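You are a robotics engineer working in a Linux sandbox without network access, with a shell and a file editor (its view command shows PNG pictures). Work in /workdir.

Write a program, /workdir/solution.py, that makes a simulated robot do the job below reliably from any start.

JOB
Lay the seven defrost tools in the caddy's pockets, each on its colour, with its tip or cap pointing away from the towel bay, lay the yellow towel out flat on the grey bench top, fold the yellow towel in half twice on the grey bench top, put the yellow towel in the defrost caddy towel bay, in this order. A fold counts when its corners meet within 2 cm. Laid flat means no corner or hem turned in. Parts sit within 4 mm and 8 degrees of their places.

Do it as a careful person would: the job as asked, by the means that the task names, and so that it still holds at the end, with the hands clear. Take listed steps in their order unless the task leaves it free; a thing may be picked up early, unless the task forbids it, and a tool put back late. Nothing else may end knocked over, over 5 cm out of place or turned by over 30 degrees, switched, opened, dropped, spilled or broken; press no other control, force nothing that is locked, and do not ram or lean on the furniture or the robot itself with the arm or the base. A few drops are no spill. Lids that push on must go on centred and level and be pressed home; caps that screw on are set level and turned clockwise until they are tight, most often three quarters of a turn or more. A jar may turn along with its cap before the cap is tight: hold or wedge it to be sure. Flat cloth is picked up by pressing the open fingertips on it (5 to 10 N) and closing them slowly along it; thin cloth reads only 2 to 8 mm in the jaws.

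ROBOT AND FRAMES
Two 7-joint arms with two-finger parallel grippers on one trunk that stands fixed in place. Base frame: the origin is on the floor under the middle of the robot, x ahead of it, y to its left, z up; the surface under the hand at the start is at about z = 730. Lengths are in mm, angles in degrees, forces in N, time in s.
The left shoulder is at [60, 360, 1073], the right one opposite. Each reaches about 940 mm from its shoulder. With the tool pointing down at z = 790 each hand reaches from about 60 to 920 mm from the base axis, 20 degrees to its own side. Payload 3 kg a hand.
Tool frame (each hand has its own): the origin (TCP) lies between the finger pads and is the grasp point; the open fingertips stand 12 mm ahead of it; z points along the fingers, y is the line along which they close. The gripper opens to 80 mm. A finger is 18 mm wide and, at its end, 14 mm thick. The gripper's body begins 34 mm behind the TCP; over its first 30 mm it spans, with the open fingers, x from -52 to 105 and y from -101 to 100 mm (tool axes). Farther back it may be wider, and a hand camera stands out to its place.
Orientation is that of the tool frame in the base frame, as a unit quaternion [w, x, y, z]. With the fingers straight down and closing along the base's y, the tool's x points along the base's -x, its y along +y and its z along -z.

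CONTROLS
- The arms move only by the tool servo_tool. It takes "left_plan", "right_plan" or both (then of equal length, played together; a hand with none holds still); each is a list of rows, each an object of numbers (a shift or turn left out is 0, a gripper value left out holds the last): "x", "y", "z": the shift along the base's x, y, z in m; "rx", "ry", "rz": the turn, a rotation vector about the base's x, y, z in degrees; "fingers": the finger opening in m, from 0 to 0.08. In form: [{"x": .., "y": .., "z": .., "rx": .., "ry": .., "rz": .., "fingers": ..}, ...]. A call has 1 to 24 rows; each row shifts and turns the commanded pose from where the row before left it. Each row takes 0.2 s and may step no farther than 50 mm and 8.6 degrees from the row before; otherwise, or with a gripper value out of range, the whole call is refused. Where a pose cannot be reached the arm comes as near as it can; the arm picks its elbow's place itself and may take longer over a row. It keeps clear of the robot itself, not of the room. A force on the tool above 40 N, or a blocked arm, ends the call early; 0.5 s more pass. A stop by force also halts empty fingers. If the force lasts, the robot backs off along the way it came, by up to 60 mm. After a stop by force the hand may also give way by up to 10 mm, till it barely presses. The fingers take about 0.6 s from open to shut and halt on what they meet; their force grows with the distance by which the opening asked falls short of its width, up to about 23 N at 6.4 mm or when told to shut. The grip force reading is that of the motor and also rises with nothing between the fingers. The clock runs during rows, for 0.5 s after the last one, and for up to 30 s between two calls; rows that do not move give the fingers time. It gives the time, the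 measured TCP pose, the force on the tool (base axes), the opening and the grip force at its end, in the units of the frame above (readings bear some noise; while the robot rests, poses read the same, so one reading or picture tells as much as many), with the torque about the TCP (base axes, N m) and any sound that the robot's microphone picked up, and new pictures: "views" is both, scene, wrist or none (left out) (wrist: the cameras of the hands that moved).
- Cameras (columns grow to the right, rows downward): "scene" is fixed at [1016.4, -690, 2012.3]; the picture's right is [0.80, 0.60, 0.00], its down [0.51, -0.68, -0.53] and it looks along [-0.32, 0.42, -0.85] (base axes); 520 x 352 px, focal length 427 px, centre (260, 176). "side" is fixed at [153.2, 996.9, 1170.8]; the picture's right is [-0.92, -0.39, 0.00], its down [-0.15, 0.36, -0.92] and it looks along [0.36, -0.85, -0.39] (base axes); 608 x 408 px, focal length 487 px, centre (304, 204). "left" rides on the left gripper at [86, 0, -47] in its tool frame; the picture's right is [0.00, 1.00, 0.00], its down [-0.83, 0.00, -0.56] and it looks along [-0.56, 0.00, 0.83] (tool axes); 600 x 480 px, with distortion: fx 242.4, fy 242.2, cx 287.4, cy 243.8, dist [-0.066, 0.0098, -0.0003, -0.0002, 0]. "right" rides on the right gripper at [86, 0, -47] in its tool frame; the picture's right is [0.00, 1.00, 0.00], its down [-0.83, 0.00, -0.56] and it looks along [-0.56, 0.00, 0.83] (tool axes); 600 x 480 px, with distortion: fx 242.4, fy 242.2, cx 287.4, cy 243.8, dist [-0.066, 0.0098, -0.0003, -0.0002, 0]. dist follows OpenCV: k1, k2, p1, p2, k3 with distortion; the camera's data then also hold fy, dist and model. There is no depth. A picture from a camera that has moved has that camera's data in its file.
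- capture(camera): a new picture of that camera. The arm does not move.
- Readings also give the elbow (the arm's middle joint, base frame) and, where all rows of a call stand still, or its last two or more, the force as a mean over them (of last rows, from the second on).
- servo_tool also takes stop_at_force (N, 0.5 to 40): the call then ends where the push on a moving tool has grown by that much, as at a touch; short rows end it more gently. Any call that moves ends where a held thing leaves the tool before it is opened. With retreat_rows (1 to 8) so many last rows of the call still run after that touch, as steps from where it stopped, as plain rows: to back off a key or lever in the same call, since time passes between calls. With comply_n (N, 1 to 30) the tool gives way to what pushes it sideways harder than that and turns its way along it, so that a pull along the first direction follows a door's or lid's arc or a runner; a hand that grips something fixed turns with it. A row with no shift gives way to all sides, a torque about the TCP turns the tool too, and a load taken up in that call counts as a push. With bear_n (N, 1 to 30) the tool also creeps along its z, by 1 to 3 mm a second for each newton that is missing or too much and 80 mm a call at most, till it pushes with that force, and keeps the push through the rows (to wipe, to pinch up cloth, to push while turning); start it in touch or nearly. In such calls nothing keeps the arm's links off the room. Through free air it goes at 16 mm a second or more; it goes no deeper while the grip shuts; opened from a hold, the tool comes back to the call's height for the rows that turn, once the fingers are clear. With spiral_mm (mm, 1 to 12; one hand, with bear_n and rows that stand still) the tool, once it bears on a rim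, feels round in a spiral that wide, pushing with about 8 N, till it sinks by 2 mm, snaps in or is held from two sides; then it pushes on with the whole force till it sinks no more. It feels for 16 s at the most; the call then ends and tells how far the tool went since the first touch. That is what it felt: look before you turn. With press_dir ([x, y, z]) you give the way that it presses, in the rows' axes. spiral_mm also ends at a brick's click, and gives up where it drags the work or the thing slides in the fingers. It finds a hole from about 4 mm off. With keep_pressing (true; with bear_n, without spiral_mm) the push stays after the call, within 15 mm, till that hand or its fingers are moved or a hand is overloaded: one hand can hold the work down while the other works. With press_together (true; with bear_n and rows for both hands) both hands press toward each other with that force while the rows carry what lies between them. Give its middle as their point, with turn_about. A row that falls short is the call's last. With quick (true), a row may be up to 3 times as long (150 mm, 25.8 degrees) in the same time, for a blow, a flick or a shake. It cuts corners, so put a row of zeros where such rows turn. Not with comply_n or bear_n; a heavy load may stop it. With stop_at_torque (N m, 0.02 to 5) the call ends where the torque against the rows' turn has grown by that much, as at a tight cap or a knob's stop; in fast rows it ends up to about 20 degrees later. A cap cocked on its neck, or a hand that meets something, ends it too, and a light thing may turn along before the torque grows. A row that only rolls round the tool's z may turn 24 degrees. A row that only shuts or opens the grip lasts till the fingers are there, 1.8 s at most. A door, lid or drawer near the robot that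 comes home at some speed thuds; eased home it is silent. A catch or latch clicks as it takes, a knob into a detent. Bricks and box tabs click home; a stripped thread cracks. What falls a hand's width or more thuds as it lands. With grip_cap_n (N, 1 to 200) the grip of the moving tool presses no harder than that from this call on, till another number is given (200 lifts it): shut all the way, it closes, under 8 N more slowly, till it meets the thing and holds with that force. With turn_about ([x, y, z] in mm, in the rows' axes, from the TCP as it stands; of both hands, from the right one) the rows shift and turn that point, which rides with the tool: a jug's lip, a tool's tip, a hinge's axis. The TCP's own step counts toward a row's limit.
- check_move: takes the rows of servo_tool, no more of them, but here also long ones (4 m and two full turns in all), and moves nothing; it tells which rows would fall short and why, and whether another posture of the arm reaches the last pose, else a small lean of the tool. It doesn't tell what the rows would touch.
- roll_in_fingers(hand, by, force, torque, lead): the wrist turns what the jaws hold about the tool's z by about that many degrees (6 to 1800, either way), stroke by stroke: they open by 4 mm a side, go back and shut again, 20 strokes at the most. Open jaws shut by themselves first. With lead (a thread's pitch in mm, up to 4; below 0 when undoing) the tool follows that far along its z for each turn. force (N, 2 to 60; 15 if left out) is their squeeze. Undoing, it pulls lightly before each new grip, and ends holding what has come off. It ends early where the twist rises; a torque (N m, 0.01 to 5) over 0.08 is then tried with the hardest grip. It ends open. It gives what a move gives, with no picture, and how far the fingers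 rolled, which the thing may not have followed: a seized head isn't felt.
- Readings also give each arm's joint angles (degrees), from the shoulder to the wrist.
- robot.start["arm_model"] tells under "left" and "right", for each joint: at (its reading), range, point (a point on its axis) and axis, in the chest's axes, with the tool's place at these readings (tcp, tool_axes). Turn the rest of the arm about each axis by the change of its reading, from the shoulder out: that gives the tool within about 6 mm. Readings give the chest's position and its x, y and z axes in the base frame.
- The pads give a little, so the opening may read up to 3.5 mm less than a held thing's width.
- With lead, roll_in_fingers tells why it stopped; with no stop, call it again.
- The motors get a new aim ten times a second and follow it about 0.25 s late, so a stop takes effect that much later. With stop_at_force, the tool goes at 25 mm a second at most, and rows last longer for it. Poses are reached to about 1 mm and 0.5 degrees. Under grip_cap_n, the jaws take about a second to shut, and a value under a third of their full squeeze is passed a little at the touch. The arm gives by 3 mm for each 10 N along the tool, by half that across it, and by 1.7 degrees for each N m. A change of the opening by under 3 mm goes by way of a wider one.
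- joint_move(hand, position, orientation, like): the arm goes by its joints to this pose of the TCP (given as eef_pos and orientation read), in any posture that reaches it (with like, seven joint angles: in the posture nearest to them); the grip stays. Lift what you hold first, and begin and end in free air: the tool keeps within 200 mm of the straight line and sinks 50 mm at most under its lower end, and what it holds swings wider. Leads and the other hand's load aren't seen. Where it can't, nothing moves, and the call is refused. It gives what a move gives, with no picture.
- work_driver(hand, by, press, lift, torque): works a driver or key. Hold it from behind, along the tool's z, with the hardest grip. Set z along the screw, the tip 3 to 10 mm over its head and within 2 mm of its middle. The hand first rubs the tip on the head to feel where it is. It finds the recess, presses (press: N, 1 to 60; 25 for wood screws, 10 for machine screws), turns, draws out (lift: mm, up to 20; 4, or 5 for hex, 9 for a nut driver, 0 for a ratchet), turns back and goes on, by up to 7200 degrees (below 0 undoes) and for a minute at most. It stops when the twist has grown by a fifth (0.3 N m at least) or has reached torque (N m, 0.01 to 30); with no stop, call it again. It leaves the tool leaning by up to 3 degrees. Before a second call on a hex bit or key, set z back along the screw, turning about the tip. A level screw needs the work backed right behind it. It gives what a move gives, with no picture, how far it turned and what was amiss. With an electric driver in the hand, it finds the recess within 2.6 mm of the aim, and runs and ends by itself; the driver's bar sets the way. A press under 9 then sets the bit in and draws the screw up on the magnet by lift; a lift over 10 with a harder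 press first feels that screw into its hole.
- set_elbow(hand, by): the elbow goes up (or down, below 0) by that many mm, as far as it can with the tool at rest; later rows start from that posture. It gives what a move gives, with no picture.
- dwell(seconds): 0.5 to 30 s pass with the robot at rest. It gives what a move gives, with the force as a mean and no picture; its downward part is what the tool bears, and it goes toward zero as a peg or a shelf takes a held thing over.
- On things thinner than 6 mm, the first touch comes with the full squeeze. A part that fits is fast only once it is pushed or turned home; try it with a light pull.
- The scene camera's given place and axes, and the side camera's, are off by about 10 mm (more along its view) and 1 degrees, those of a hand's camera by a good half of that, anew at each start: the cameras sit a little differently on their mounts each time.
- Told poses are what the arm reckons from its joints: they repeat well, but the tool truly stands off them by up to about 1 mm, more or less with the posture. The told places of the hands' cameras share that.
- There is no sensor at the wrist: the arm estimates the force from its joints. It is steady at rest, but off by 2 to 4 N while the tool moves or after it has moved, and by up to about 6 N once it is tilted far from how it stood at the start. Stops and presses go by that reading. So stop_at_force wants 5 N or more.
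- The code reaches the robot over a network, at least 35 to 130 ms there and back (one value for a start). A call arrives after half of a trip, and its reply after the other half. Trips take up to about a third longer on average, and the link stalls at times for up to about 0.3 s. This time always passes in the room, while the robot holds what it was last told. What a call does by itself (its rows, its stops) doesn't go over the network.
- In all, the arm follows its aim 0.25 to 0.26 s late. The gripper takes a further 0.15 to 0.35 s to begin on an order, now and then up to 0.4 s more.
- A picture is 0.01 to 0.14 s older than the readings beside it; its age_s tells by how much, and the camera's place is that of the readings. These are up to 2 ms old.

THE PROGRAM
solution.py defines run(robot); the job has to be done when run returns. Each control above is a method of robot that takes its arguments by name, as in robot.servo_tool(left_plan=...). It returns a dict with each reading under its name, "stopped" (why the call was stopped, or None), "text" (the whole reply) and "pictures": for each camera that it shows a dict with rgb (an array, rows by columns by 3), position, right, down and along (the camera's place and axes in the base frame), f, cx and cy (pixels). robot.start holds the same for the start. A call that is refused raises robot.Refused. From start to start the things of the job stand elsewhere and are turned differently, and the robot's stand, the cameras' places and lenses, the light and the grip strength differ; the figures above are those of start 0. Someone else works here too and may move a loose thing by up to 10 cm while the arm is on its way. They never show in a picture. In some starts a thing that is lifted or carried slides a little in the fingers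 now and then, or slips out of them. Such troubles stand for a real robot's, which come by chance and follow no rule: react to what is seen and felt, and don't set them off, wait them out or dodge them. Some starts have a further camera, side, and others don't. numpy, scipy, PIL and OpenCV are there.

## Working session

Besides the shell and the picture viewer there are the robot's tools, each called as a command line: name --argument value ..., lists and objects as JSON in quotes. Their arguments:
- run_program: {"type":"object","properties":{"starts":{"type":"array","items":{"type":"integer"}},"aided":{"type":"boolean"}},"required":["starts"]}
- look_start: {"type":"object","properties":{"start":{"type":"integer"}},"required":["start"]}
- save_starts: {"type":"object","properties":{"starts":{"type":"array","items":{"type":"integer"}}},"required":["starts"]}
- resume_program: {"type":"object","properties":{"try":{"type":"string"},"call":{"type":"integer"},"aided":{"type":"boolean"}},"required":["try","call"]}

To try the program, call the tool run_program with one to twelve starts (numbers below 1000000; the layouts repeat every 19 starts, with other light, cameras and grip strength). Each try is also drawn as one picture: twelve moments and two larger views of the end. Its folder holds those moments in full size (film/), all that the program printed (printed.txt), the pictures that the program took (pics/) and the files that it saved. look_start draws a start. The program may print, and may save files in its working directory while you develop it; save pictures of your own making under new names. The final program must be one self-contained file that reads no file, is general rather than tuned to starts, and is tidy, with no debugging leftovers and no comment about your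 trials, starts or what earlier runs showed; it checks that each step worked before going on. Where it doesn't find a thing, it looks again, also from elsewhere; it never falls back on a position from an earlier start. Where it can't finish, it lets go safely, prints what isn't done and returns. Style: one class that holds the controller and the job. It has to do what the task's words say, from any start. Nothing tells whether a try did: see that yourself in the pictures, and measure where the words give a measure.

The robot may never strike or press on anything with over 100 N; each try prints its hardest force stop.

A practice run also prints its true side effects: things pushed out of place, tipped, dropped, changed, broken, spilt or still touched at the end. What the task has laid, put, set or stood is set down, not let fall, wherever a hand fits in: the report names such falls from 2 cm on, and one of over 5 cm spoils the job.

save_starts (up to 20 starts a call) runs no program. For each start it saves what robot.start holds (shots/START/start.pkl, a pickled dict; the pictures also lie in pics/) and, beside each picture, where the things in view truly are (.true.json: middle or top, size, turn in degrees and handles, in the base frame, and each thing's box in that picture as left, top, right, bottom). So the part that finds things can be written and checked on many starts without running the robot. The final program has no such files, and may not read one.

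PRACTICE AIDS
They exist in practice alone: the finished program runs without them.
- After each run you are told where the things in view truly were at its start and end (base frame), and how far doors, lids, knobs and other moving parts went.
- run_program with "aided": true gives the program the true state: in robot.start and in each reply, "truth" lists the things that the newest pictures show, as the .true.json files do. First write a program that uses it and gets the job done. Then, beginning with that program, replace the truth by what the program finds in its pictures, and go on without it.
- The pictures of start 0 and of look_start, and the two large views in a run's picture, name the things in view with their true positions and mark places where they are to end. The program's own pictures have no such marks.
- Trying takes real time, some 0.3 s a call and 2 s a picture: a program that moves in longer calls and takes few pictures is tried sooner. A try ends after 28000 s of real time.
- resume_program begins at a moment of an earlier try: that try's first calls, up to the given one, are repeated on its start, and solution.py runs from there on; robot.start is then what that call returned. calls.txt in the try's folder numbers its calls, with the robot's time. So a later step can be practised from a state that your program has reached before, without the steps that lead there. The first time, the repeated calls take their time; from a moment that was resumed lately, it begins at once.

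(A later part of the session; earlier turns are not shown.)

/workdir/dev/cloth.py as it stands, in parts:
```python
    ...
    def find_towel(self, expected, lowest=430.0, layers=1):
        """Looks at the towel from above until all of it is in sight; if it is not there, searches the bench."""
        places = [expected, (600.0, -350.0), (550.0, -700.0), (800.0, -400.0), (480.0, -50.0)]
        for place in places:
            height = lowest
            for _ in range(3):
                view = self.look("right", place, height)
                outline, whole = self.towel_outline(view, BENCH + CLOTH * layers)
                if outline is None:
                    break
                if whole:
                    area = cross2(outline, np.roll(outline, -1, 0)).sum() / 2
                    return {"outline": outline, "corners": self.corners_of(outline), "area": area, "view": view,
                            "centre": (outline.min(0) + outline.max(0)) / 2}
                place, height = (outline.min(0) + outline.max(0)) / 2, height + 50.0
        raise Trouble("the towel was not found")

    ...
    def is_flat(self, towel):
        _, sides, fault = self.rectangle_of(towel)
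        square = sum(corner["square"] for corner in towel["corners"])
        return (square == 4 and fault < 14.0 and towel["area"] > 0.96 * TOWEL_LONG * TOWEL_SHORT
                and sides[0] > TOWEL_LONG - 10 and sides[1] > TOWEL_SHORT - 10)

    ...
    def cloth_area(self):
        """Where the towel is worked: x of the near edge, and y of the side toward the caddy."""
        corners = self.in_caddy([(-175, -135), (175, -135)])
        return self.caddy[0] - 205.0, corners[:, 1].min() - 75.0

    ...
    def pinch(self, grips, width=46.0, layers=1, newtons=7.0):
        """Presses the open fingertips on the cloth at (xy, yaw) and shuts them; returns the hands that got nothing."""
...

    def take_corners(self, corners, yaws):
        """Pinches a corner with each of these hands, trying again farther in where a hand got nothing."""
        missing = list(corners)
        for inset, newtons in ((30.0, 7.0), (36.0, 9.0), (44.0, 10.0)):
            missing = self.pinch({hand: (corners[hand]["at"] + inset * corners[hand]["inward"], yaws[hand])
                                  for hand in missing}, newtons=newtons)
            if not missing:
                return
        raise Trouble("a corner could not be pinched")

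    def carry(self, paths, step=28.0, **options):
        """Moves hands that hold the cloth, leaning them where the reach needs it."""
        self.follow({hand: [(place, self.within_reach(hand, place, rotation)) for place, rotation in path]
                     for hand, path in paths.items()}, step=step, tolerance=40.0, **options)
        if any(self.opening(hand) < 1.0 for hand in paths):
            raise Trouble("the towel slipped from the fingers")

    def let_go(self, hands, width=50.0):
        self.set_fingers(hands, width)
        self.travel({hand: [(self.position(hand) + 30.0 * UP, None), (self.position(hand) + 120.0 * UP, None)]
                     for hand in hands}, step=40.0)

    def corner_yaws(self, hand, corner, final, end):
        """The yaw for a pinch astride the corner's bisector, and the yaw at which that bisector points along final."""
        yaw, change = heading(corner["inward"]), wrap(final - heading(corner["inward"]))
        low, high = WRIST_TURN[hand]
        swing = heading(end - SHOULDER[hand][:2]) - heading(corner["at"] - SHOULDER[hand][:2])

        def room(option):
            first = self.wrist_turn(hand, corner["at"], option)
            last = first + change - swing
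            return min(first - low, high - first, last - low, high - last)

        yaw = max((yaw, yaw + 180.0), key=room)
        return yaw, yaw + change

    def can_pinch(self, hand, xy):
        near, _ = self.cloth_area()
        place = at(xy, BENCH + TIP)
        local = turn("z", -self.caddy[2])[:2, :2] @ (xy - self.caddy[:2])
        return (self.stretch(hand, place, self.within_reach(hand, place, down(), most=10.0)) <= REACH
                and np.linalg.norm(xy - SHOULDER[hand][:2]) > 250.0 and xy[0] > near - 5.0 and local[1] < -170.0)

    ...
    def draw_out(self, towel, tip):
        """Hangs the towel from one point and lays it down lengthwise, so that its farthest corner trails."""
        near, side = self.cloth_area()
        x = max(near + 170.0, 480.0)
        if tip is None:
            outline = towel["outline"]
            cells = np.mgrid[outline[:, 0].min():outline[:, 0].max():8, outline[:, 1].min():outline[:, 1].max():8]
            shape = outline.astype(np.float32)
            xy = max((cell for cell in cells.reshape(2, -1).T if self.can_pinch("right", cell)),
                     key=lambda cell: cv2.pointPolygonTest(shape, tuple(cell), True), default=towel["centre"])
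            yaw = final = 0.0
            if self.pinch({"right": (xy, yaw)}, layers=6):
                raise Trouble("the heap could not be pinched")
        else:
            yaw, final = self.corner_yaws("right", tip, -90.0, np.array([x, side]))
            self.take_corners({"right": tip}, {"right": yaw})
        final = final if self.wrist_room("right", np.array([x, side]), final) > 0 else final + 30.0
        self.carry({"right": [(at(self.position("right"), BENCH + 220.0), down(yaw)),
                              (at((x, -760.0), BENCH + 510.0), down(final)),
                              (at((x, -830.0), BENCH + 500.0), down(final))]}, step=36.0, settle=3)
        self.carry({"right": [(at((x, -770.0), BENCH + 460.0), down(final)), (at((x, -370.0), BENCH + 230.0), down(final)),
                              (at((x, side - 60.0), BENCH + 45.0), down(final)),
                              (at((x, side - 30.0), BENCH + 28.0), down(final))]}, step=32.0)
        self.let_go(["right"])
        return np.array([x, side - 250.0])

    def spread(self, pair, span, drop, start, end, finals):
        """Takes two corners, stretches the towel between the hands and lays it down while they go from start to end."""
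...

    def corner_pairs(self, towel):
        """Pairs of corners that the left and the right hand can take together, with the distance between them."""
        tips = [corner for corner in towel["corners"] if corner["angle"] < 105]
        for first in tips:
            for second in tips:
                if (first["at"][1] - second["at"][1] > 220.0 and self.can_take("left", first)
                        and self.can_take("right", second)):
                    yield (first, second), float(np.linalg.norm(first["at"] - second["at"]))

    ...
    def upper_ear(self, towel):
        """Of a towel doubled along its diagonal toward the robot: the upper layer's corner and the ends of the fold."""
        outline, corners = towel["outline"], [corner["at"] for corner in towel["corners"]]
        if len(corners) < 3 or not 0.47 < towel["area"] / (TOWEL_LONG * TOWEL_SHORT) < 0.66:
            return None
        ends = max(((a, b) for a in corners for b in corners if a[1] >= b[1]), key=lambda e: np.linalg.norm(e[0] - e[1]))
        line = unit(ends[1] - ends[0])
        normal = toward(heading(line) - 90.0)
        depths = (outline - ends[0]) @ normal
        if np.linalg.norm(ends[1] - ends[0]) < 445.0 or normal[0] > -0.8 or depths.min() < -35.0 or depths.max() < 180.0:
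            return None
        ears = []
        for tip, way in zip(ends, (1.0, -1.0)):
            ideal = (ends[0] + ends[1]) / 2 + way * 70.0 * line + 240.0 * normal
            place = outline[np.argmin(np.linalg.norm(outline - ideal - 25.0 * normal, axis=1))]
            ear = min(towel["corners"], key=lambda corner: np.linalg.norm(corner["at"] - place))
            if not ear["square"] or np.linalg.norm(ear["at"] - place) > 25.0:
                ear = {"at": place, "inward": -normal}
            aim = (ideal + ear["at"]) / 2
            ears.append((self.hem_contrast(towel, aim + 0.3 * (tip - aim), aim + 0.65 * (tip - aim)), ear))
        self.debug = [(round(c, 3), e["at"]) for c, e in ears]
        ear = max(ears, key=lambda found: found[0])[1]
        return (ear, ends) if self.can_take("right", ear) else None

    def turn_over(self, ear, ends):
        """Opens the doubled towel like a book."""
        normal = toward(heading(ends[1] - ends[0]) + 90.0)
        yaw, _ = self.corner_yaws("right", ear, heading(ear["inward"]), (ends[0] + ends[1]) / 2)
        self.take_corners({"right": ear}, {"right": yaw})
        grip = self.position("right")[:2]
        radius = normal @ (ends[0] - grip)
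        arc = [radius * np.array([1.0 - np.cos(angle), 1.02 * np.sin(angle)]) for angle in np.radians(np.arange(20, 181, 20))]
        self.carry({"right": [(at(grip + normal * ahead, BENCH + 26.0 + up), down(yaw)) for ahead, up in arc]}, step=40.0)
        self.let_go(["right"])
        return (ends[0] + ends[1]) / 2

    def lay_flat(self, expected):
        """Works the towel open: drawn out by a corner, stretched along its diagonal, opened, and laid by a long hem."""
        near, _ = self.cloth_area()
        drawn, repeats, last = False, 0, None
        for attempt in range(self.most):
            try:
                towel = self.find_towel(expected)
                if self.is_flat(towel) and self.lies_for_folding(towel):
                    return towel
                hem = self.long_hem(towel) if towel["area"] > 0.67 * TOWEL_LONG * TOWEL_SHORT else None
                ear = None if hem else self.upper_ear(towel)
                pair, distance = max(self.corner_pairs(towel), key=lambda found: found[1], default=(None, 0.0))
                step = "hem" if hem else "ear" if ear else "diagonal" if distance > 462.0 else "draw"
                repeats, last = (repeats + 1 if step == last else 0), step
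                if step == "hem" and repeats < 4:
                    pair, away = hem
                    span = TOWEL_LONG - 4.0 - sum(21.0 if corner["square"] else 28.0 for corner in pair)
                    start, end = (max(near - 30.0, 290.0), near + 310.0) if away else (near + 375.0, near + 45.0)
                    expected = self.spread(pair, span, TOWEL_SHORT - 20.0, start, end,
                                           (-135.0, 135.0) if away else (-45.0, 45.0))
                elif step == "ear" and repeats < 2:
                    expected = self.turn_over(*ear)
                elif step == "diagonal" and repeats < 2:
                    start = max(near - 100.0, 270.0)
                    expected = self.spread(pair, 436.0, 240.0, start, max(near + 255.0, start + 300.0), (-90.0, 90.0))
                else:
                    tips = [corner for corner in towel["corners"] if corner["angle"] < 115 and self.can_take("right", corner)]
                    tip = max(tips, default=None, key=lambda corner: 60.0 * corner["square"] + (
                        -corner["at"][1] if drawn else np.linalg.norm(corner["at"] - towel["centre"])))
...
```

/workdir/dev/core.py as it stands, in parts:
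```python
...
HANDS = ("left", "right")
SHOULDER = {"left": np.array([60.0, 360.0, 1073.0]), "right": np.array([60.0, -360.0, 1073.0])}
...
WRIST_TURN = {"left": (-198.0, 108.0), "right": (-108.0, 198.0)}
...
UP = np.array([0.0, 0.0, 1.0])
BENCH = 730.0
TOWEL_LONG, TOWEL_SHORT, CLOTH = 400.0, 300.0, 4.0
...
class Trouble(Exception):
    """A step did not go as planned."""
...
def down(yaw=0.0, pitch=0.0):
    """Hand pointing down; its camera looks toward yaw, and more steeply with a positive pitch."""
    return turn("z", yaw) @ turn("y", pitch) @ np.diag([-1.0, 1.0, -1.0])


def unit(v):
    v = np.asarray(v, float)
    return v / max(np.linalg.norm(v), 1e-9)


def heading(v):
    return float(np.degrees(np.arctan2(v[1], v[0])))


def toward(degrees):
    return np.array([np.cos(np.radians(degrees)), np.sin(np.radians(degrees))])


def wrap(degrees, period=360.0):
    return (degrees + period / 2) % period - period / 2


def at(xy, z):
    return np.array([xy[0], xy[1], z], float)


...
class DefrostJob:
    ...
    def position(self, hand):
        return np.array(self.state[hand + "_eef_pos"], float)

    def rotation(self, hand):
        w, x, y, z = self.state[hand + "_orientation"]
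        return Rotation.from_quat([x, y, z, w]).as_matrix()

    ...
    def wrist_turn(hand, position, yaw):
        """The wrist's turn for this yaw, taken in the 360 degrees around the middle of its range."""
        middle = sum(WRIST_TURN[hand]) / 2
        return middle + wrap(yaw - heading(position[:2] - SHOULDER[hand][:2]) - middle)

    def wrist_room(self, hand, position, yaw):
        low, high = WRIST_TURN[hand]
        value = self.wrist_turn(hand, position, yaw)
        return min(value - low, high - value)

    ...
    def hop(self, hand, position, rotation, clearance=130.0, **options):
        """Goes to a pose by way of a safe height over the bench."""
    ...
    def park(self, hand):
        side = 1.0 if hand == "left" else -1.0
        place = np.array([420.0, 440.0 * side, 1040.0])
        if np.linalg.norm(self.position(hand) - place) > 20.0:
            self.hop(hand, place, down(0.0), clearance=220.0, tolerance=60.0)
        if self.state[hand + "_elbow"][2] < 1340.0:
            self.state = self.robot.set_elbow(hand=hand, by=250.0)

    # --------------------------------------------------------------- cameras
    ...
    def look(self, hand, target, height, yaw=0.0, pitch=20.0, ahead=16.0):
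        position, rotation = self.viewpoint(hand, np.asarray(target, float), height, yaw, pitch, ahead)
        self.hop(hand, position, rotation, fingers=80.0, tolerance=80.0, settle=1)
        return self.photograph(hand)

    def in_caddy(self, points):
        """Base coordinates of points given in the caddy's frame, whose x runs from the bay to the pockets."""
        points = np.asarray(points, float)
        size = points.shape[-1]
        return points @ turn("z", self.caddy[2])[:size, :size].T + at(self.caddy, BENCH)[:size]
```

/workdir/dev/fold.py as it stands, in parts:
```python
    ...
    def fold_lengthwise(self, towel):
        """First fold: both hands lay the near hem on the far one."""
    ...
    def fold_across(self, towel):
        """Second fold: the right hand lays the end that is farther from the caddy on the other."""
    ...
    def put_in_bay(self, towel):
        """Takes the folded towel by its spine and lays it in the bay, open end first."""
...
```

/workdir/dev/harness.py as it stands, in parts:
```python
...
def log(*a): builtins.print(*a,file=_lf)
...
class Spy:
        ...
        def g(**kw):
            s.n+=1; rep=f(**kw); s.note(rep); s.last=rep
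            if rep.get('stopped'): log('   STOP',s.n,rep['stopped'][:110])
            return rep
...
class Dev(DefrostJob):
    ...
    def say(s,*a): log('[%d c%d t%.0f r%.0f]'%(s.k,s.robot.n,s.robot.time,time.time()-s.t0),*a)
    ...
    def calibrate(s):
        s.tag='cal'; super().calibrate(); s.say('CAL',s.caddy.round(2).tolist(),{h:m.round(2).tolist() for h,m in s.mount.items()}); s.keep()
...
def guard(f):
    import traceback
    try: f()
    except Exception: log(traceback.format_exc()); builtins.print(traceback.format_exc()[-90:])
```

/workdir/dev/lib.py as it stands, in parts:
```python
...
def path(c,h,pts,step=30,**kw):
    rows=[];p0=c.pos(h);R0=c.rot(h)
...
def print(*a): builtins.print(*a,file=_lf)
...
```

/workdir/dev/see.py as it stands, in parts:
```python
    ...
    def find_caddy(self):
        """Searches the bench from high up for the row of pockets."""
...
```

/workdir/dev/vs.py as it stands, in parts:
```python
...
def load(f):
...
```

```bash
cd /workdir; cat dev/fold.py dev/e1.py dev/harness.py dev/build.py dev/sol.sh dev/toolconst.py; cat dev/see.py
```

```text
    # ---------------------------------------------------- folding the towel

    def towel_corners(self, towel):
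        """The corners of a rectangular towel: near left, near right, far left, far right."""
        box, _, _ = self.rectangle_of(towel)
        found = [corner["at"] for corner in towel["corners"]]
        places = []
        for ideal in box:
            nearest = min(found, key=lambda place: np.linalg.norm(place - ideal), default=ideal)
            places.append(nearest if np.linalg.norm(nearest - ideal) < 25.0 else ideal)
        places.sort(key=lambda place: place[0])
        return np.array(sorted(places[:2], key=lambda place: -place[1]) + sorted(places[2:], key=lambda place: -place[1]))

    def fold_over(self, starts, ends, yaws, layers, width):
        """Pinches the towel at the starts and lays it over, in an arch, to the ends."""
        missing = list(starts)
        for newtons in (7.0, 9.0, 10.0):
            missing = self.pinch({hand: (starts[hand], yaws[hand]) for hand in missing}, width, layers, newtons)
            if not missing:
                break
        else:
            raise Trouble("the hem could not be pinched")
        low = BENCH + TIP + 2 * layers * CLOTH + self.p["low"]
        paths = {}
        for hand in starts:
            way = ends[hand] - starts[hand]
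            paths[hand] = [(at(starts[hand] + ahead * way, low + up * np.linalg.norm(way)), down(yaws[hand]))
                           for ahead, up in self.p["arch"]]
        self.carry(paths, step=20.0, settle=1)
        self.let_go(list(starts), 70.0)

    def fold_lengthwise(self, towel):
        """First fold: both hands lay the near hem on the far one."""
        corners = self.towel_corners(towel)
        starts, ends, yaws = {}, {}, {}
        for index, hand in enumerate(HANDS):
            near, far = corners[index], corners[2 + index]
            way = unit(far - near)
            starts[hand] = near + self.p["a"] * way + self.p["s"] * unit(corners[1 - index] - near)
            ends[hand] = far - self.p["b"] * way + self.p["s"] * unit(corners[3 - index] - far)
            yaws[hand] = heading(corners[1 - index] - near)
        self.hop("right", at(starts["right"], BENCH + 150.0), down(yaws["right"]), tolerance=60.0)
        self.fold_over(starts, ends, yaws, 1, self.p["w"])
        self.park("left")
        return self.find_towel((corners.mean(0) + corners[2:].mean(0)) / 2, 330.0, 2)

    def fold_across(self, towel):
        """Second fold: the right hand lays the end that is farther from the caddy on the other."""
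        corners = self.towel_corners(towel)
        start, end = corners[[1, 3]].mean(0), corners[[0, 2]].mean(0)
        way = unit(end - start)
        self.fold_over({"right": start + self.p["a2"] * way}, {"right": end - self.p["b2"] * way},
                       {"right": heading(way) - 90.0}, 2, self.p["w2"])
        return self.find_towel((corners.mean(0) + end) / 2, 300.0, 4)

    def put_in_bay(self, towel):
        """Takes the folded towel by its spine and lays it in the bay, open end first."""
        corners = self.towel_corners(towel)
        spine, end = corners[[1, 3]].mean(0), corners[[0, 2]].mean(0)
        way = unit(end - spine)
        grip, yaw, length = spine + self.p["a3"] * way, heading(way) - 90.0, np.linalg.norm(end - spine)
        if self.pinch({"right": (grip, yaw)}, self.p["w3"], 4):
            raise Trouble("the folded towel could not be pinched")
        lift = [(0.15, 0.45), (0.5, 0.85), (0.8, 1.1), (1.0, 1.35)]
        self.carry({"right": [(at(grip + ahead * length * way, BENCH + 20.0 + up * length), down(yaw)) for ahead, up in lift]})
        lay = [(150.0, 290.0), (150.0, 215.0), (110.0, 190.0), (20.0, 160.0), (-50.0, 100.0), (-85.0, 50.0), (-92.0, 36.0)]
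        self.carry({"right": [(self.in_caddy((BAY_CENTRE[0], y, z)), down(self.caddy[2])) for y, z in lay]}, step=22.0, settle=1)
        self.let_go(["right"], 50.0)
from harness import *
def page(j,ear,ends,across,inset,arc,w=44.):
    n=toward(heading(ends[1]-ends[0])+90); yaw=heading(n)+(90 if across else 0)
    if j.wrist_room('right',ear['at'],yaw)<25: yaw-=180
    for k in range(3):
        if not j.pinch({'right':(ear['at']+(inset+5*k)*ear['inward'],yaw)},w): break
    g=j.position('right')[:2]; r=n@(ends[0]-g)
    j.carry({'right':[(at(g+n*a*r,BENCH+26+u*r),down(yaw)) for a,u in arc]},step=30.); j.let_go(['right'])
    return (ends[0]+ends[1])/2
MID=[(.12,.25),(.45,.55),(1.,.7),(1.5,.55),(1.88,.25),(2.08,0)]
LOW=[(.12,.12),(.5,.22),(1.5,.22),(1.9,.12),(2.1,0)]
def go(robot,run,across,inset,arc):
    j=Dev(robot); j.recall(run)
    def f():
        t=j.find_towel((470.,-300.)); ear,ends=j.upper_ear(t)
        j.find_towel(page(j,ear,ends,across,inset,arc))
    guard(f)
import sys,time,pickle,builtins,os,functools
import numpy as np, cv2
sys.path.insert(0,'/workdir/dev')
import job
from job import *
_lf=open('log.txt','a',buffering=1)
def log(*a): builtins.print(*a,file=_lf)
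job.print=log
np.set_printoptions(precision=1,suppress=True,linewidth=200)
class Spy:
    def __init__(s,r): s.r=r; s.n=0; s.start=r.start; s.Refused=r.Refused; s.truth={}; s.note(r.start); s.time=0
    def note(s,rep):
        for t in rep.get('truth') or []: s.truth[t['name']]=t
        s.time=rep.get('time',0)
    def __getattr__(s,k):
        f=getattr(s.r,k)
        def g(**kw):
            s.n+=1; rep=f(**kw); s.note(rep); s.last=rep
            if rep.get('stopped'): log('   STOP',s.n,rep['stopped'][:110])
            return rep
        return g
class Dev(DefrostJob):
    trace=('pinch','draw_out','spread','fold_once','is_flat')
    def __init__(s,robot):
        super().__init__(Spy(robot)); s.t0=time.time(); s.k=0; s.tag=''; s.most=8; os.makedirs('v',exist_ok=True)
    def photograph(s,hand):
        v=super().photograph(hand); d=dict(v); d['truth']=s.robot.last.get('truth'); d['tag']=s.tag; d['n']=s.robot.n
        d['mount']=s.mount[hand].copy(); d['caddy']=s.caddy; d['rgb']=cv2.imencode('.png',v['rgb'])[1]
        pickle.dump(d,open('v/%03d.pkl'%s.k,'wb')); v['k']=s.k; s.k+=1
        return v
    def say(s,*a): log('[%d c%d t%.0f r%.0f]'%(s.k,s.robot.n,s.robot.time,time.time()-s.t0),*a)
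    def tw(s):
        t=s.robot.truth.get('yellow towel')
        return (np.array(t['own_corners']).astype(int).tolist(),t['lies_open']) if t else None
    def find_towel(s,e,*a,**k):
        s.tag='towel'; t=super().find_towel(e,*a,**k); b,sd,f=s.rectangle_of(t)
        s.say('towel area %.2f'%(t['area']/120000),sd,'fault %.0f'%f,[(c['at'].astype(int).tolist(),int(c['angle']),'S' if c['square'] else '') for c in t['corners']]); log('      truth',s.tw())
        return t
    def pinch(s,grips,*a,**k):
        r=super().pinch(grips,*a,**k); s.say('  pinch',r,[(h,s.position(h),round(g[1]),s.opening(h),s.state[h+'_grasp_force']) for h,g in grips.items()]); return r
    def upper_ear(s,t):
        s.debug=None; r=super().upper_ear(t); s.debug is not None and log('      ears',s.debug); return r
    def turn_over(s,e,ends): s.say('TURN',e['at'],ends); return super().turn_over(e,ends)
    def follow(s,paths,**k):
        try: return super().follow(paths,**k)
        except Trouble:
            for h in paths: log('      FAIL',h,'want',paths[h][-1][0],'at',s.position(h),s.state[h+'_joint angles'],s.state[h+'_elbow'])
            log('      ',[l for l in s.state['text'].split('\n') if 'short' in l or 'reach' in l]); raise
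    def draw_out(s,t,tip): s.say('DRAW',tip and tip['at']); return super().draw_out(t,tip)
    def spread(s,pair,*a): s.say('SPREAD',[c['at'] for c in pair],a); r=super().spread(pair,*a); log('      forces',s.debug); return r
    def calibrate(s):
        s.tag='cal'; super().calibrate(); s.say('CAL',s.caddy.round(2).tolist(),{h:m.round(2).tolist() for h,m in s.mount.items()}); s.keep()
    def keep(s): pickle.dump((s.caddy,s.mount),open('cal.pkl','wb'))
    def recall(s,run): s.caddy,s.mount=pickle.load(open('/workdir/runs/%s/cal.pkl'%run,'rb')); s.keep()
    def true_caddy(s):
        b=s.robot.truth['defrost caddy towel bay']; s.caddy=np.array([b['top'][0]+72,b['top'][1],0.])
def guard(f):
    import traceback
    try: f()
    except Exception: log(traceback.format_exc()); builtins.print(traceback.format_exc()[-90:])
import sys,os
d='/workdir/dev/'
rd=lambda n:open(d+n).read() if os.path.exists(d+n) else ''
s=rd('core.py').replace('#TOOLCONST\n',rd('toolconst.py')).replace('        #INIT\n',rd('init.py'))
for n in ('see.py','tools.py','cloth.py','fold.py','main.py'):
    if rd(n): s+='\n'+rd(n)
open(d+'job.py','w').write(s)
if len(sys.argv)>1: open('/workdir/solution.py','w').write(s)
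#!/bin/bash
printf "import sys\nsys.path.insert(0,'/workdir/dev')\nfrom $1 import *\ndef run(robot):\n    $2\n" > /workdir/solution.py

# The caddy, in its own frame: x runs from the towel bay to the pockets.
RIM, POCKET_FLOOR, POCKET_MARGIN = 754.0, 748.0, 1.8
BAY_CENTRE, BAY_SIZE, BAY_FLOOR = (-72.0, 0.0), (190.0, 252.0), 734.0
# Each pocket's centre, the length and width of its coloured floor, and that colour.
POCKETS = {
    "seal wax stick": (99.5, -114.8, 80.0, 24.0, (235, 125, 40)),
    "probe thermometer": (99.5, -71.4, 110.0, 28.0, (215, 35, 45)),
    "door wedge": (63.5, -29.0, 50.0, 22.0, (25, 75, 220)),
    "drain bung": (130.5, -29.0, 60.0, 22.0, (18, 20, 28)),
    "de-icer spray": (99.5, 16.6, 100.0, 34.0, (225, 228, 235)),
    "seal brush": (99.5, 60.3, 120.0, 18.0, (25, 150, 70)),
    "frost scraper": (99.5, 106.7, 120.0, 40.0, (240, 220, 60)),
}
    # ----------------------------------------------------- seeing the caddy

    @staticmethod
    def chroma(rgb):
        """Red against green and yellow against blue, whatever the brightness."""
        red, green, blue = np.moveaxis(np.asarray(rgb, np.float32), -1, 0)
        total = red + green + blue + 60.0
        return np.stack([(red - green) / total, ((red + green) / 2 - blue) / total], -1)

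    def match_pockets(self, view):
        """The caddy's pose that best explains the row of colours in a view, and how well it does."""
        low, size, scale = np.array([150.0, -450.0]), (900.0, 1300.0), 3.0
        image = self.from_above(view, self.chroma(view["rgb"]), low, size, scale, POCKET_FLOOR)
        image += np.random.default_rng(0).normal(0.0, 0.01, image.shape).astype(np.float32)
        best = (-1.0, None)
        for yaw in np.arange(-40.0, 41.0, 4.0):
            rotation = turn("z", yaw)[:2, :2]
            half = np.ceil(np.abs(rotation) @ (66.0, 130.0) / scale).astype(int)
            pattern = np.full((*(2 * half + 1), 3), (60, 70, 95), np.uint8)
            for x, y, length, width, colour in POCKETS.values():
                box = (x - 99.5, y) + np.array([(-1, -1), (1, -1), (1, 1), (-1, 1)]) * (length / 2, width / 2)
                cv2.fillConvexPoly(pattern, np.round(box @ rotation.T / scale + half)[:, ::-1].astype(np.int32), colour)
            scores = cv2.matchTemplate(image, self.chroma(pattern), cv2.TM_CCOEFF_NORMED)
            cell = np.unravel_index(np.argmax(scores), scores.shape)
            if scores[cell] > best[0]:
                best = (float(scores[cell]), np.append(low + (cell + half) * scale - 99.5 * toward(yaw), yaw))
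        return best

    def pocket_edges(self, view, names, reach):
        """Points on these pockets' outlines, the pixels near which they show, and the directions across them there."""
        points, normals = [], []
        for name in set(names) - {"drain bung"}:
            x, y, length, width, _ = POCKETS[name]
            for normal, depth, span in ((0, length, width), (90, width, length), (180, length, width), (270, width, length)):
                for along in np.linspace(-0.5, 0.5, max(3, int(span / 8))) * (span - 8.0):
                    points.append(at((x, y) + toward(normal) * (depth / 2 + 0.25) + toward(normal + 90) * along, 0.0))
                    normals.append(at(toward(normal), 0.0))
        floor, normals = np.array(points) + (POCKET_FLOOR - BENCH) * UP, np.array(normals)
        rim = floor + POCKET_MARGIN * normals + (RIM - POCKET_FLOOR) * UP
        low, high, side, out = (self.project(view, self.in_caddy(p))
                                for p in (floor, rim, floor + np.cross(normals, UP), floor + normals))
        across = (side - low)[:, ::-1] * (1.0, -1.0)
        across *= (np.sign((across * (out - low)).sum(1)) / np.maximum(np.linalg.norm(across, axis=1), 1e-6))[:, None]
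        gap = ((high - low) * across).sum(1)
        hidden = (gap < 0)[:, None]
        steps = np.arange(-reach - 1.0, reach + 1.01, 0.25)
        lines = (np.where(hidden, high, low)[:, None] + steps[:, None] * across[:, None]).astype(np.float32)
        colours = cv2.remap(view["rgb"].astype(np.float32), lines[..., 0], lines[..., 1], cv2.INTER_CUBIC)
        inner, outer = colours[:, :-8], colours[:, 8:]
        contrast = np.linalg.norm(inner - outer, axis=2) * (outer.max(2) < inner.max(2) + 20.0)
        clear = cv2.remap(self.unblocked(view), lines[..., 0], lines[..., 1], cv2.INTER_NEAREST).min(1) > 0
        good = clear & (contrast.max(1) > 22.0) & ((gap < 0) | (gap > 1.2))
        found = lines[np.arange(len(lines)), contrast.argmax(1) + 4]
        return np.where(hidden, rim, floor)[good], found[good], across[good]

    def adjust_to_pockets(self, views, edges, hands):
        """Fits the caddy's pose and these hands' camera mounts to edge points; returns the share of them that agree."""
        spread = np.tile([6.0, 6.0, 8.0, 0.8, 0.8, 0.8], len(hands))

        def misfit(values):
            self.caddy = values[:3]
            self.mount.update(zip(hands, values[3:].reshape(-1, 6)))
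            return np.concatenate([((self.project(view, self.in_caddy(points)) - found) * across).sum(1)
                                   for view, (points, found, across) in zip(views, edges)] + [0.5 * values[3:] / spread])

        if sum(len(points) for points, _, _ in edges) < 12:
            return 0.0
        fit = least_squares(misfit, np.concatenate([self.caddy] + [self.mount[hand] for hand in hands]),
                            loss="soft_l1", f_scale=0.3, max_nfev=40)
        return float(np.mean(np.abs(misfit(fit.x)) < 0.8))

    def fit_pockets(self, views, names, hands=(), reaches=(8.0, 5.0, 3.0, 2.0)):
        for reach in reaches:
            agreement = self.adjust_to_pockets(views, [self.pocket_edges(view, names, reach) for view in views], hands)
        return agreement

    def find_caddy(self):
        """Searches the bench from high up for the row of pockets."""
        for place in ((520.0, 170.0), (560.0, -100.0), (520.0, 420.0), (620.0, 170.0)):
            view = self.look("left", place, 440.0)
            score, self.caddy = self.match_pockets(view)
            if score > 0.6:
                return view
        raise Trouble("the caddy was not found")

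    def calibrate(self):
        """Finds the caddy and, from views of its pockets from several sides, how each camera sits on its hand."""
        looks = {"left": ((0.0, 200.0, 10.0), (60.0, 215.0, 12.0), (-75.0, 215.0, 12.0), (-150.0, 400.0, 5.0)),
                 "right": ((0.0, 260.0, 5.0), (45.0, 380.0, 20.0), (105.0, 300.0, 5.0))}
        for _ in range(3):
            self.park("right")
            views = [self.find_caddy()]
            for hand in HANDS:
                target = self.in_caddy((75.0, 0.0 if hand == "left" else -50.0))
                views += [self.look(hand, target, height, yaw + self.caddy[2], pitch, 8.0)
                          for yaw, height, pitch in looks[hand]]
                self.park(hand)
            edges = []
            for view in views:
                self.caddy = self.match_pockets(view)[1]
                self.fit_pockets([view], POCKETS, [view["hand"]])
                edges.append(self.pocket_edges(view, POCKETS, 2.0))
                self.mount[view["hand"]] = np.zeros(6)
            self.adjust_to_pockets(views, edges, HANDS)
            if self.fit_pockets(views, POCKETS, HANDS, reaches=(3.0, 2.0)) > 0.75:
                return
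            self.mount = {hand: np.zeros(6) for hand in HANDS}
        raise Trouble("the cameras could not be calibrated on the caddy")
```

```bash
cd /workdir; python3 - <<'E'
import json,glob,numpy as np
for s in range(19):
    items={}
    for f in glob.glob(f'shots/{s}/pics/*.true.json'):
        d=json.load(open(f))
        for t in (d if isinstance(d,list) else d.get('things',d.get('truth',[]))): items[t['name']]=t
    b=items['defrost caddy towel bay']; c=np.array([b['top'][0]+72,b['top'][1]])
    if s==0: print(list(items))
    for n,t in items.items():
        if 'leaflet' in n: print(s,c,n,np.array(t.get('centre',t.get('top')))[:2]-c,t['size'],t['yaw'],t.get('tilt'))
E
cat dev/vs.py dev/lg.sh
```

```text
['frost scraper', 'seal brush', 'de-icer spray', 'drain bung', 'door wedge', 'probe thermometer', 'seal wax stick', 'yellow towel', 'grey bench top', 'defrost caddy towel bay', 'defrost caddy', 'tool board']
1 [535. 170.] leaflet [348. -20.] [420.0, 193.0, 265.0] -101.0 0
2 [535. 170.] leaflet [321.  14.] [420.0, 193.0, 265.0] -96.0 0
5 [535. 170.] leaflet [327.  24.] [420.0, 193.0, 265.0] -96.0 0
6 [485. 170.] leaflet [324.  56.] [420.0, 193.0, 265.0] -87.0 0
7 [485. 120.] leaflet [348. -27.] [420.0, 193.0, 265.0] -101.0 0
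8 [535. 170.] leaflet [333.  37.] [420.0, 193.0, 265.0] -98.0 0
12 [485. 120.] leaflet [341.   7.] [420.0, 193.0, 265.0] -82.0 0
13 [585. 120.] leaflet [337.   9.] [420.0, 193.0, 265.0] -104.0 0
17 [585. 120.] leaflet [347.  55.] [420.0, 193.0, 265.0] -79.0 0
18 [535. 220.] leaflet [360. -51.] [420.0, 193.0, 265.0] -103.0 0
"""vs.py 'glob' 'filter-expr on list V' cols scale [crop]"""
import sys,pickle,cv2,numpy as np,glob
sys.path.insert(0,'/workdir/dev')
from mont import mont
def load(f):
    d=pickle.load(open(f,'rb')); d['rgb']=cv2.imdecode(d['rgb'],1); d['k']=int(f[-7:-4]); return d
if __name__=='__main__':
    cols=int(sys.argv[3]); sc=float(sys.argv[4]); crop=eval(sys.argv[5]) if len(sys.argv)>5 else None; ims=[]
    for r in sorted(glob.glob(sys.argv[1])):
        V=sorted(glob.glob(r+'/v/*.pkl')); T=lambda tag:[f for f in V if tag in pickle.load(open(f,'rb'))['tag']]
        sel=eval(sys.argv[2])
        for f in sel:
            d=load(f); im=np.ascontiguousarray(d['rgb'][:,:,::-1])
            if crop: im=np.ascontiguousarray(im[crop[1]:crop[3],crop[0]:crop[2]])
            cv2.putText(im,f"{r.split('start')[-1]}:{d['k']} {d['tag']}",(3,int(12/sc)),0,.4/sc,(0,255,255),max(1,int(1/sc))); ims.append(im)
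        if len(glob.glob(sys.argv[1]))>1:
            while len(ims)%cols: ims.append(np.zeros((8,8,3),np.uint8))
    mont(ims,cols,'/workdir/dev/m1.png',sc)
#!/bin/bash
for r in "$@"; do echo "== $r"; grep -v -e truth -e '^ *File' -e '\^\^' -e '^    [a-z]' -e Traceback $r/log.txt | sed 's/array//g; s/np\.//g; s/stopped in //; s/the force on the tool passed its limit at//; s/(the readings.*//; s/; the commanded.*//; s/  */ /g' | cut -c1-${W:-170}; done
```

View /workdir/start0/pics/000_scene.png

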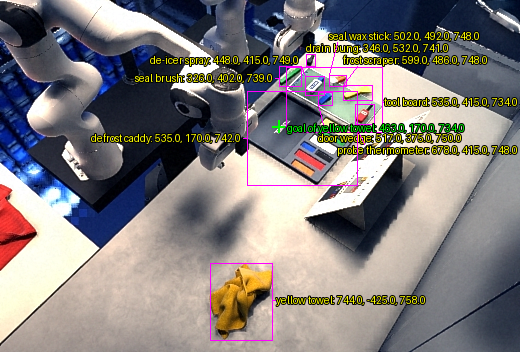

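```bash
cd /workdir; python3 - <<'E'
import re
p='dev/cloth.py'; s=open(p).read()
def rep(a,b):
    global s
    assert s.count(a)==1,a
    s=s.replace(a,b)
rep('''> 0.96 * TOWEL_LONG * TOWEL_SHORT
                and sides[0] > TOWEL_LONG - 10 and sides[1] > TOWEL_SHORT - 10)''','''> 0.945 * TOWEL_LONG * TOWEL_SHORT
                and sides[0] > TOWEL_LONG - 12 and sides[1] > TOWEL_SHORT - 12)''')
rep('''        """Looks at the towel from above until all of it is in sight; if it is not there, searches the bench."""
''','''        """Looks at the towel from above until all of it is in sight; if it is not there, searches the bench."""
        self.raise_elbow("right")
''')
a=s.index('    def take_corners'); b=s.index('    def carry')
s=s[:a]+'''    def take(self, grips, width=46.0, layers=1):
        """Pinches at (xy, yaw, inward) with each of these hands, trying again farther in where a hand got nothing."""
        missing = list(grips)
        for deeper, newtons in ((0.0, 8.0), (4.0, 9.0), (10.0, 10.0)):
            missing = self.pinch({hand: (grips[hand][0] + deeper * grips[hand][2], grips[hand][1]) for hand in missing},
                                 width, layers, newtons)
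            if not missing:
                return
        raise Trouble("the towel could not be pinched")

'''+s[b:]
a=s.index('    def corner_yaws'); b=s.index('    def can_pinch')
s=s[:a]+'''    def corner_grip(self, hand, corner, final, end):
        """A pinch astride the corner's bisector, and the yaw at which that bisector points along final."""
        yaw, change = heading(corner["inward"]), wrap(final - heading(corner["inward"]))
        low, high = WRIST_TURN[hand]
        swing = heading(end - SHOULDER[hand][:2]) - heading(corner["at"] - SHOULDER[hand][:2])

        def room(option):
            first = self.wrist_turn(hand, corner["at"], option)
            last = first + change - swing
            return min(first - low, high - first, last - low, high - last)

        yaw = max((yaw, yaw + 180.0), key=room)
        return (corner["at"] + 33.0 * corner["inward"], yaw, corner["inward"]), yaw + change

'''+s[b:]
rep('''            yaw, final = self.corner_yaws("right", tip, -90.0, np.array([x, side]))
            self.take_corners({"right": tip}, {"right": yaw})
''','''            grip, final = self.corner_grip("right", tip, -90.0, np.array([x, side]))
            yaw = grip[1]
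            self.take({"right": grip})
''')
a=s.index('    def spread'); b=s.index('    def corner_pairs')
s=s[:a]+'''    def spread(self, grips, finals, span, drop, start, end, width):
        """Takes the towel with both hands, stretches it between them and lays it down while they go from start to end."""
        _, side = self.cloth_area()
        lanes = {"left": side - 45.0, "right": side - 45.0 - span}
        self.hop("right", at(grips["right"][0], BENCH + 150.0), down(grips["right"][1]), tolerance=60.0)
        self.take(grips, width)
        sign = np.sign(end - start)
        way = [(start, drop + 25.0), (start + sign * 60.0, drop - 10.0), (end - sign * 35.0, 36.0), (end, 19.0)]
        self.carry({hand: [(self.position(hand) + 90.0 * UP, down(grips[hand][1])),
                           (at((start, lanes[hand]), BENCH + drop + 60.0), down(finals[hand]))] for hand in HANDS},
                   settle=4)
        self.carry({hand: [(at((x, lanes[hand]), BENCH + z), down(finals[hand])) for x, z in way] for hand in HANDS},
                   step=24.0)
        self.let_go(HANDS)
        self.park("left")
        return np.array([end - sign * drop / 2, side - span / 2 - 45.0])

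    def spread_diagonal(self, pair):
        """Stretches the towel between two opposite corners, which leaves it doubled along that diagonal."""
        near, side = self.cloth_area()
        start, grips, finals = max(near - 100.0, 270.0), {}, {}
        for hand, corner, final, y in zip(HANDS, pair, (-90.0, 90.0), (side - 45.0, side - 480.0)):
            grips[hand], finals[hand] = self.corner_grip(hand, corner, final, np.array([start + 170.0, y]))
        span = float(np.clip(np.linalg.norm(grips["left"][0] - grips["right"][0]), 420.0, 428.0))
        return self.spread(grips, finals, span, 240.0, start, max(near + 255.0, start + 300.0), 46.0)

    def spread_hem(self, pair, away):
        """Hangs the towel from a long hem and lays it flat, going away from the robot or toward it."""
        near, _ = self.cloth_area()
        line = unit(pair[1]["at"] - pair[0]["at"])
        inward = toward(heading(line) + (-90.0 if away else 90.0))
        grips, span = {}, TOWEL_LONG - 2.0 - 2 * self.p["s"]
        for hand, corner, along in zip(HANDS, pair, (line, -line)):
            depth = self.p["a"] if corner["square"] else 22.0
            grips[hand] = (corner["at"] + self.p["s"] * along + depth * inward, heading(along), inward)
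            span -= 0.0 if corner["square"] else 6.0
        start, end = (max(near - 30.0, 290.0), near + 300.0) if away else (near + 375.0, near + 55.0)
        return self.spread(grips, {"left": -90.0, "right": 90.0}, span, TOWEL_SHORT - 20.0, start, end, self.p["w"])

'''+s[b:]
rep('''        self.debug = [(round(c, 3), e["at"]) for c, e in ears]
''','')
a=s.index('    def turn_over'); b=s.index('    def lay_flat')
s=s[:a]+'''    def turn_over(self, ear, ends):
        """Opens the doubled towel like a book."""
        normal = toward(heading(ends[1] - ends[0]) + 90.0)
        yaw = heading(normal) + 90.0
        yaw -= 180.0 if self.wrist_room("right", ear["at"], yaw) < 25.0 else 0.0
        self.take({"right": (ear["at"] + 26.0 * ear["inward"], yaw, ear["inward"])}, 44.0)
        grip = self.position("right")[:2]
        depth = normal @ (ends[0] - grip)
        arch = [(0.12, 0.25), (0.45, 0.55), (1.0, 0.7), (1.5, 0.55), (1.88, 0.25), (2.08, 0.0)]
        self.carry({"right": [(at(grip + ahead * depth * normal, BENCH + 26.0 + up * depth), down(yaw))
                              for ahead, up in arch]}, step=30.0)
        self.let_go(["right"])
        return (ends[0] + ends[1]) / 2

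'''+s[b:]
a=s.index('                if step == "hem" and repeats < 4:'); b=s.index('                else:\n                    tips')
s=s[:a]+'''                if step == "hem" and repeats < 4:
                    expected = self.spread_hem(*hem)
                elif step == "ear" and repeats < 2:
                    expected = self.turn_over(*ear)
                elif step == "diagonal" and repeats < 2:
                    expected = self.spread_diagonal(pair)
'''+s[b:]
rep('''        near, _ = self.cloth_area()
        drawn,''','''        drawn,''')
open(p,'w').write(s)

p='dev/core.py'; s=open(p).read()
rep('''        if self.state[hand + "_elbow"][2] < 1340.0:
            self.state = self.robot.set_elbow(hand=hand, by=250.0)
''','''        self.raise_elbow(hand)

    def raise_elbow(self, hand):
        """Brings an elbow that has drifted to the side back over the line from shoulder to wrist."""
        wrist = self.position(hand) - 207.0 * self.rotation(hand)[:, 2]
        aside = unit(np.cross(wrist - SHOULDER[hand], UP)) @ (self.state[hand + "_elbow"] - SHOULDER[hand])
        if abs(aside) > 110.0:
            self.state = self.robot.set_elbow(hand=hand, by=200.0)
''')
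open(p,'w').write(s)

p='dev/fold.py'; s=open(p).read()
a=s.index('        missing = list(starts)'); b=s.index('        low = BENCH')
s=s[:a]+'''        self.take({hand: (starts[hand], yaws[hand], unit(ends[hand] - starts[hand])) for hand in starts}, width, layers)
'''+s[b:]
open(p,'w').write(s)

p='dev/see.py'; s=open(p).read()
a=s.index('        looks = {'); b=s.index('            edges = []')
s=s[:a]+'''        # Each look: the point looked at in the caddy's frame, the hand's yaw, the camera's height and the hand's pitch.
        looks = {"left": (((75, 0), 0, 200, 10), ((75, 130), 0, 230, 10), ((75, -130), 0, 230, 10), ((75, 0), 60, 215, 12),
                          ((75, 0), -75, 215, 12), ((75, 0), -150, 400, 5)),
                 "right": (((75, -40), 0, 260, 5), ((75, -210), 0, 300, 5), ((75, -50), 45, 380, 20),
                           ((75, -50), 105, 300, 5))}
        for _ in range(3):
            self.park("right")
            views = [self.find_caddy()]
            for hand in HANDS:
                views += [self.look(hand, self.in_caddy(point), height, yaw + self.caddy[2], pitch, 8.0)
                          for point, yaw, height, pitch in looks[hand]]
                self.park(hand)
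'''+s[b:]
open(p,'w').write(s)

p='dev/harness.py'; s=open(p).read()
a=s.index('    def upper_ear'); b=s.index('    def turn_over')
s=s[:a]+s[b:]
a=s.index('    def spread'); b=s.index('    def calibrate')
s=s[:a]+'''    def spread(s,grips,finals,*a): s.say('SPREAD',[g[0] for g in grips.values()],a); return super().spread(grips,finals,*a)
    def fold_over(s,starts,ends,*a): s.say('FOLD',starts,ends); return super().fold_over(starts,ends,*a)
    def raise_elbow(s,h):
        e=s.state[h+'_elbow']; n=s.robot.n; super().raise_elbow(h)
        if s.robot.n>n: log('      elbow',h,e,s.state[h+'_elbow'])
'''+s[b:]
rep("s.most=8;","s.most=10; s.p=dict(a=14.,s=28.,b=16.,w=44.,low=5.,arch=[(.06,.13),(.2,.29),(.4,.38),(.6,.37),(.8,.26),(.94,.1),(1.,0.)],a2=14.,b2=16.,w2=56.,a3=14.,w3=66.);")
open(p,'w').write(s)
E
cat > dev/e2.py <<'E'
from harness import *
def go(robot):
    j=Dev(robot)
    def f():
        j.calibrate(); b=j.robot.truth['defrost caddy towel bay']; log('true caddy',b['top'][0]+72,b['top'][1])
        t=j.lay_flat((680.,-380.)); j.say('FLAT')
        t=j.fold_lengthwise(t); t=j.fold_across(t); j.say('FOLDED'); j.put_in_bay(t); j.find_towel(j.in_caddy((-72,0)),330.,4)
    guard(f)
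E
python3 dev/build.py; dev/sol.sh e2 "go(robot)"; cd /tmp && python3 -c "
import sys; sys.path.insert(0,'/workdir/dev'); import e2"
```

```text
(no output)
```

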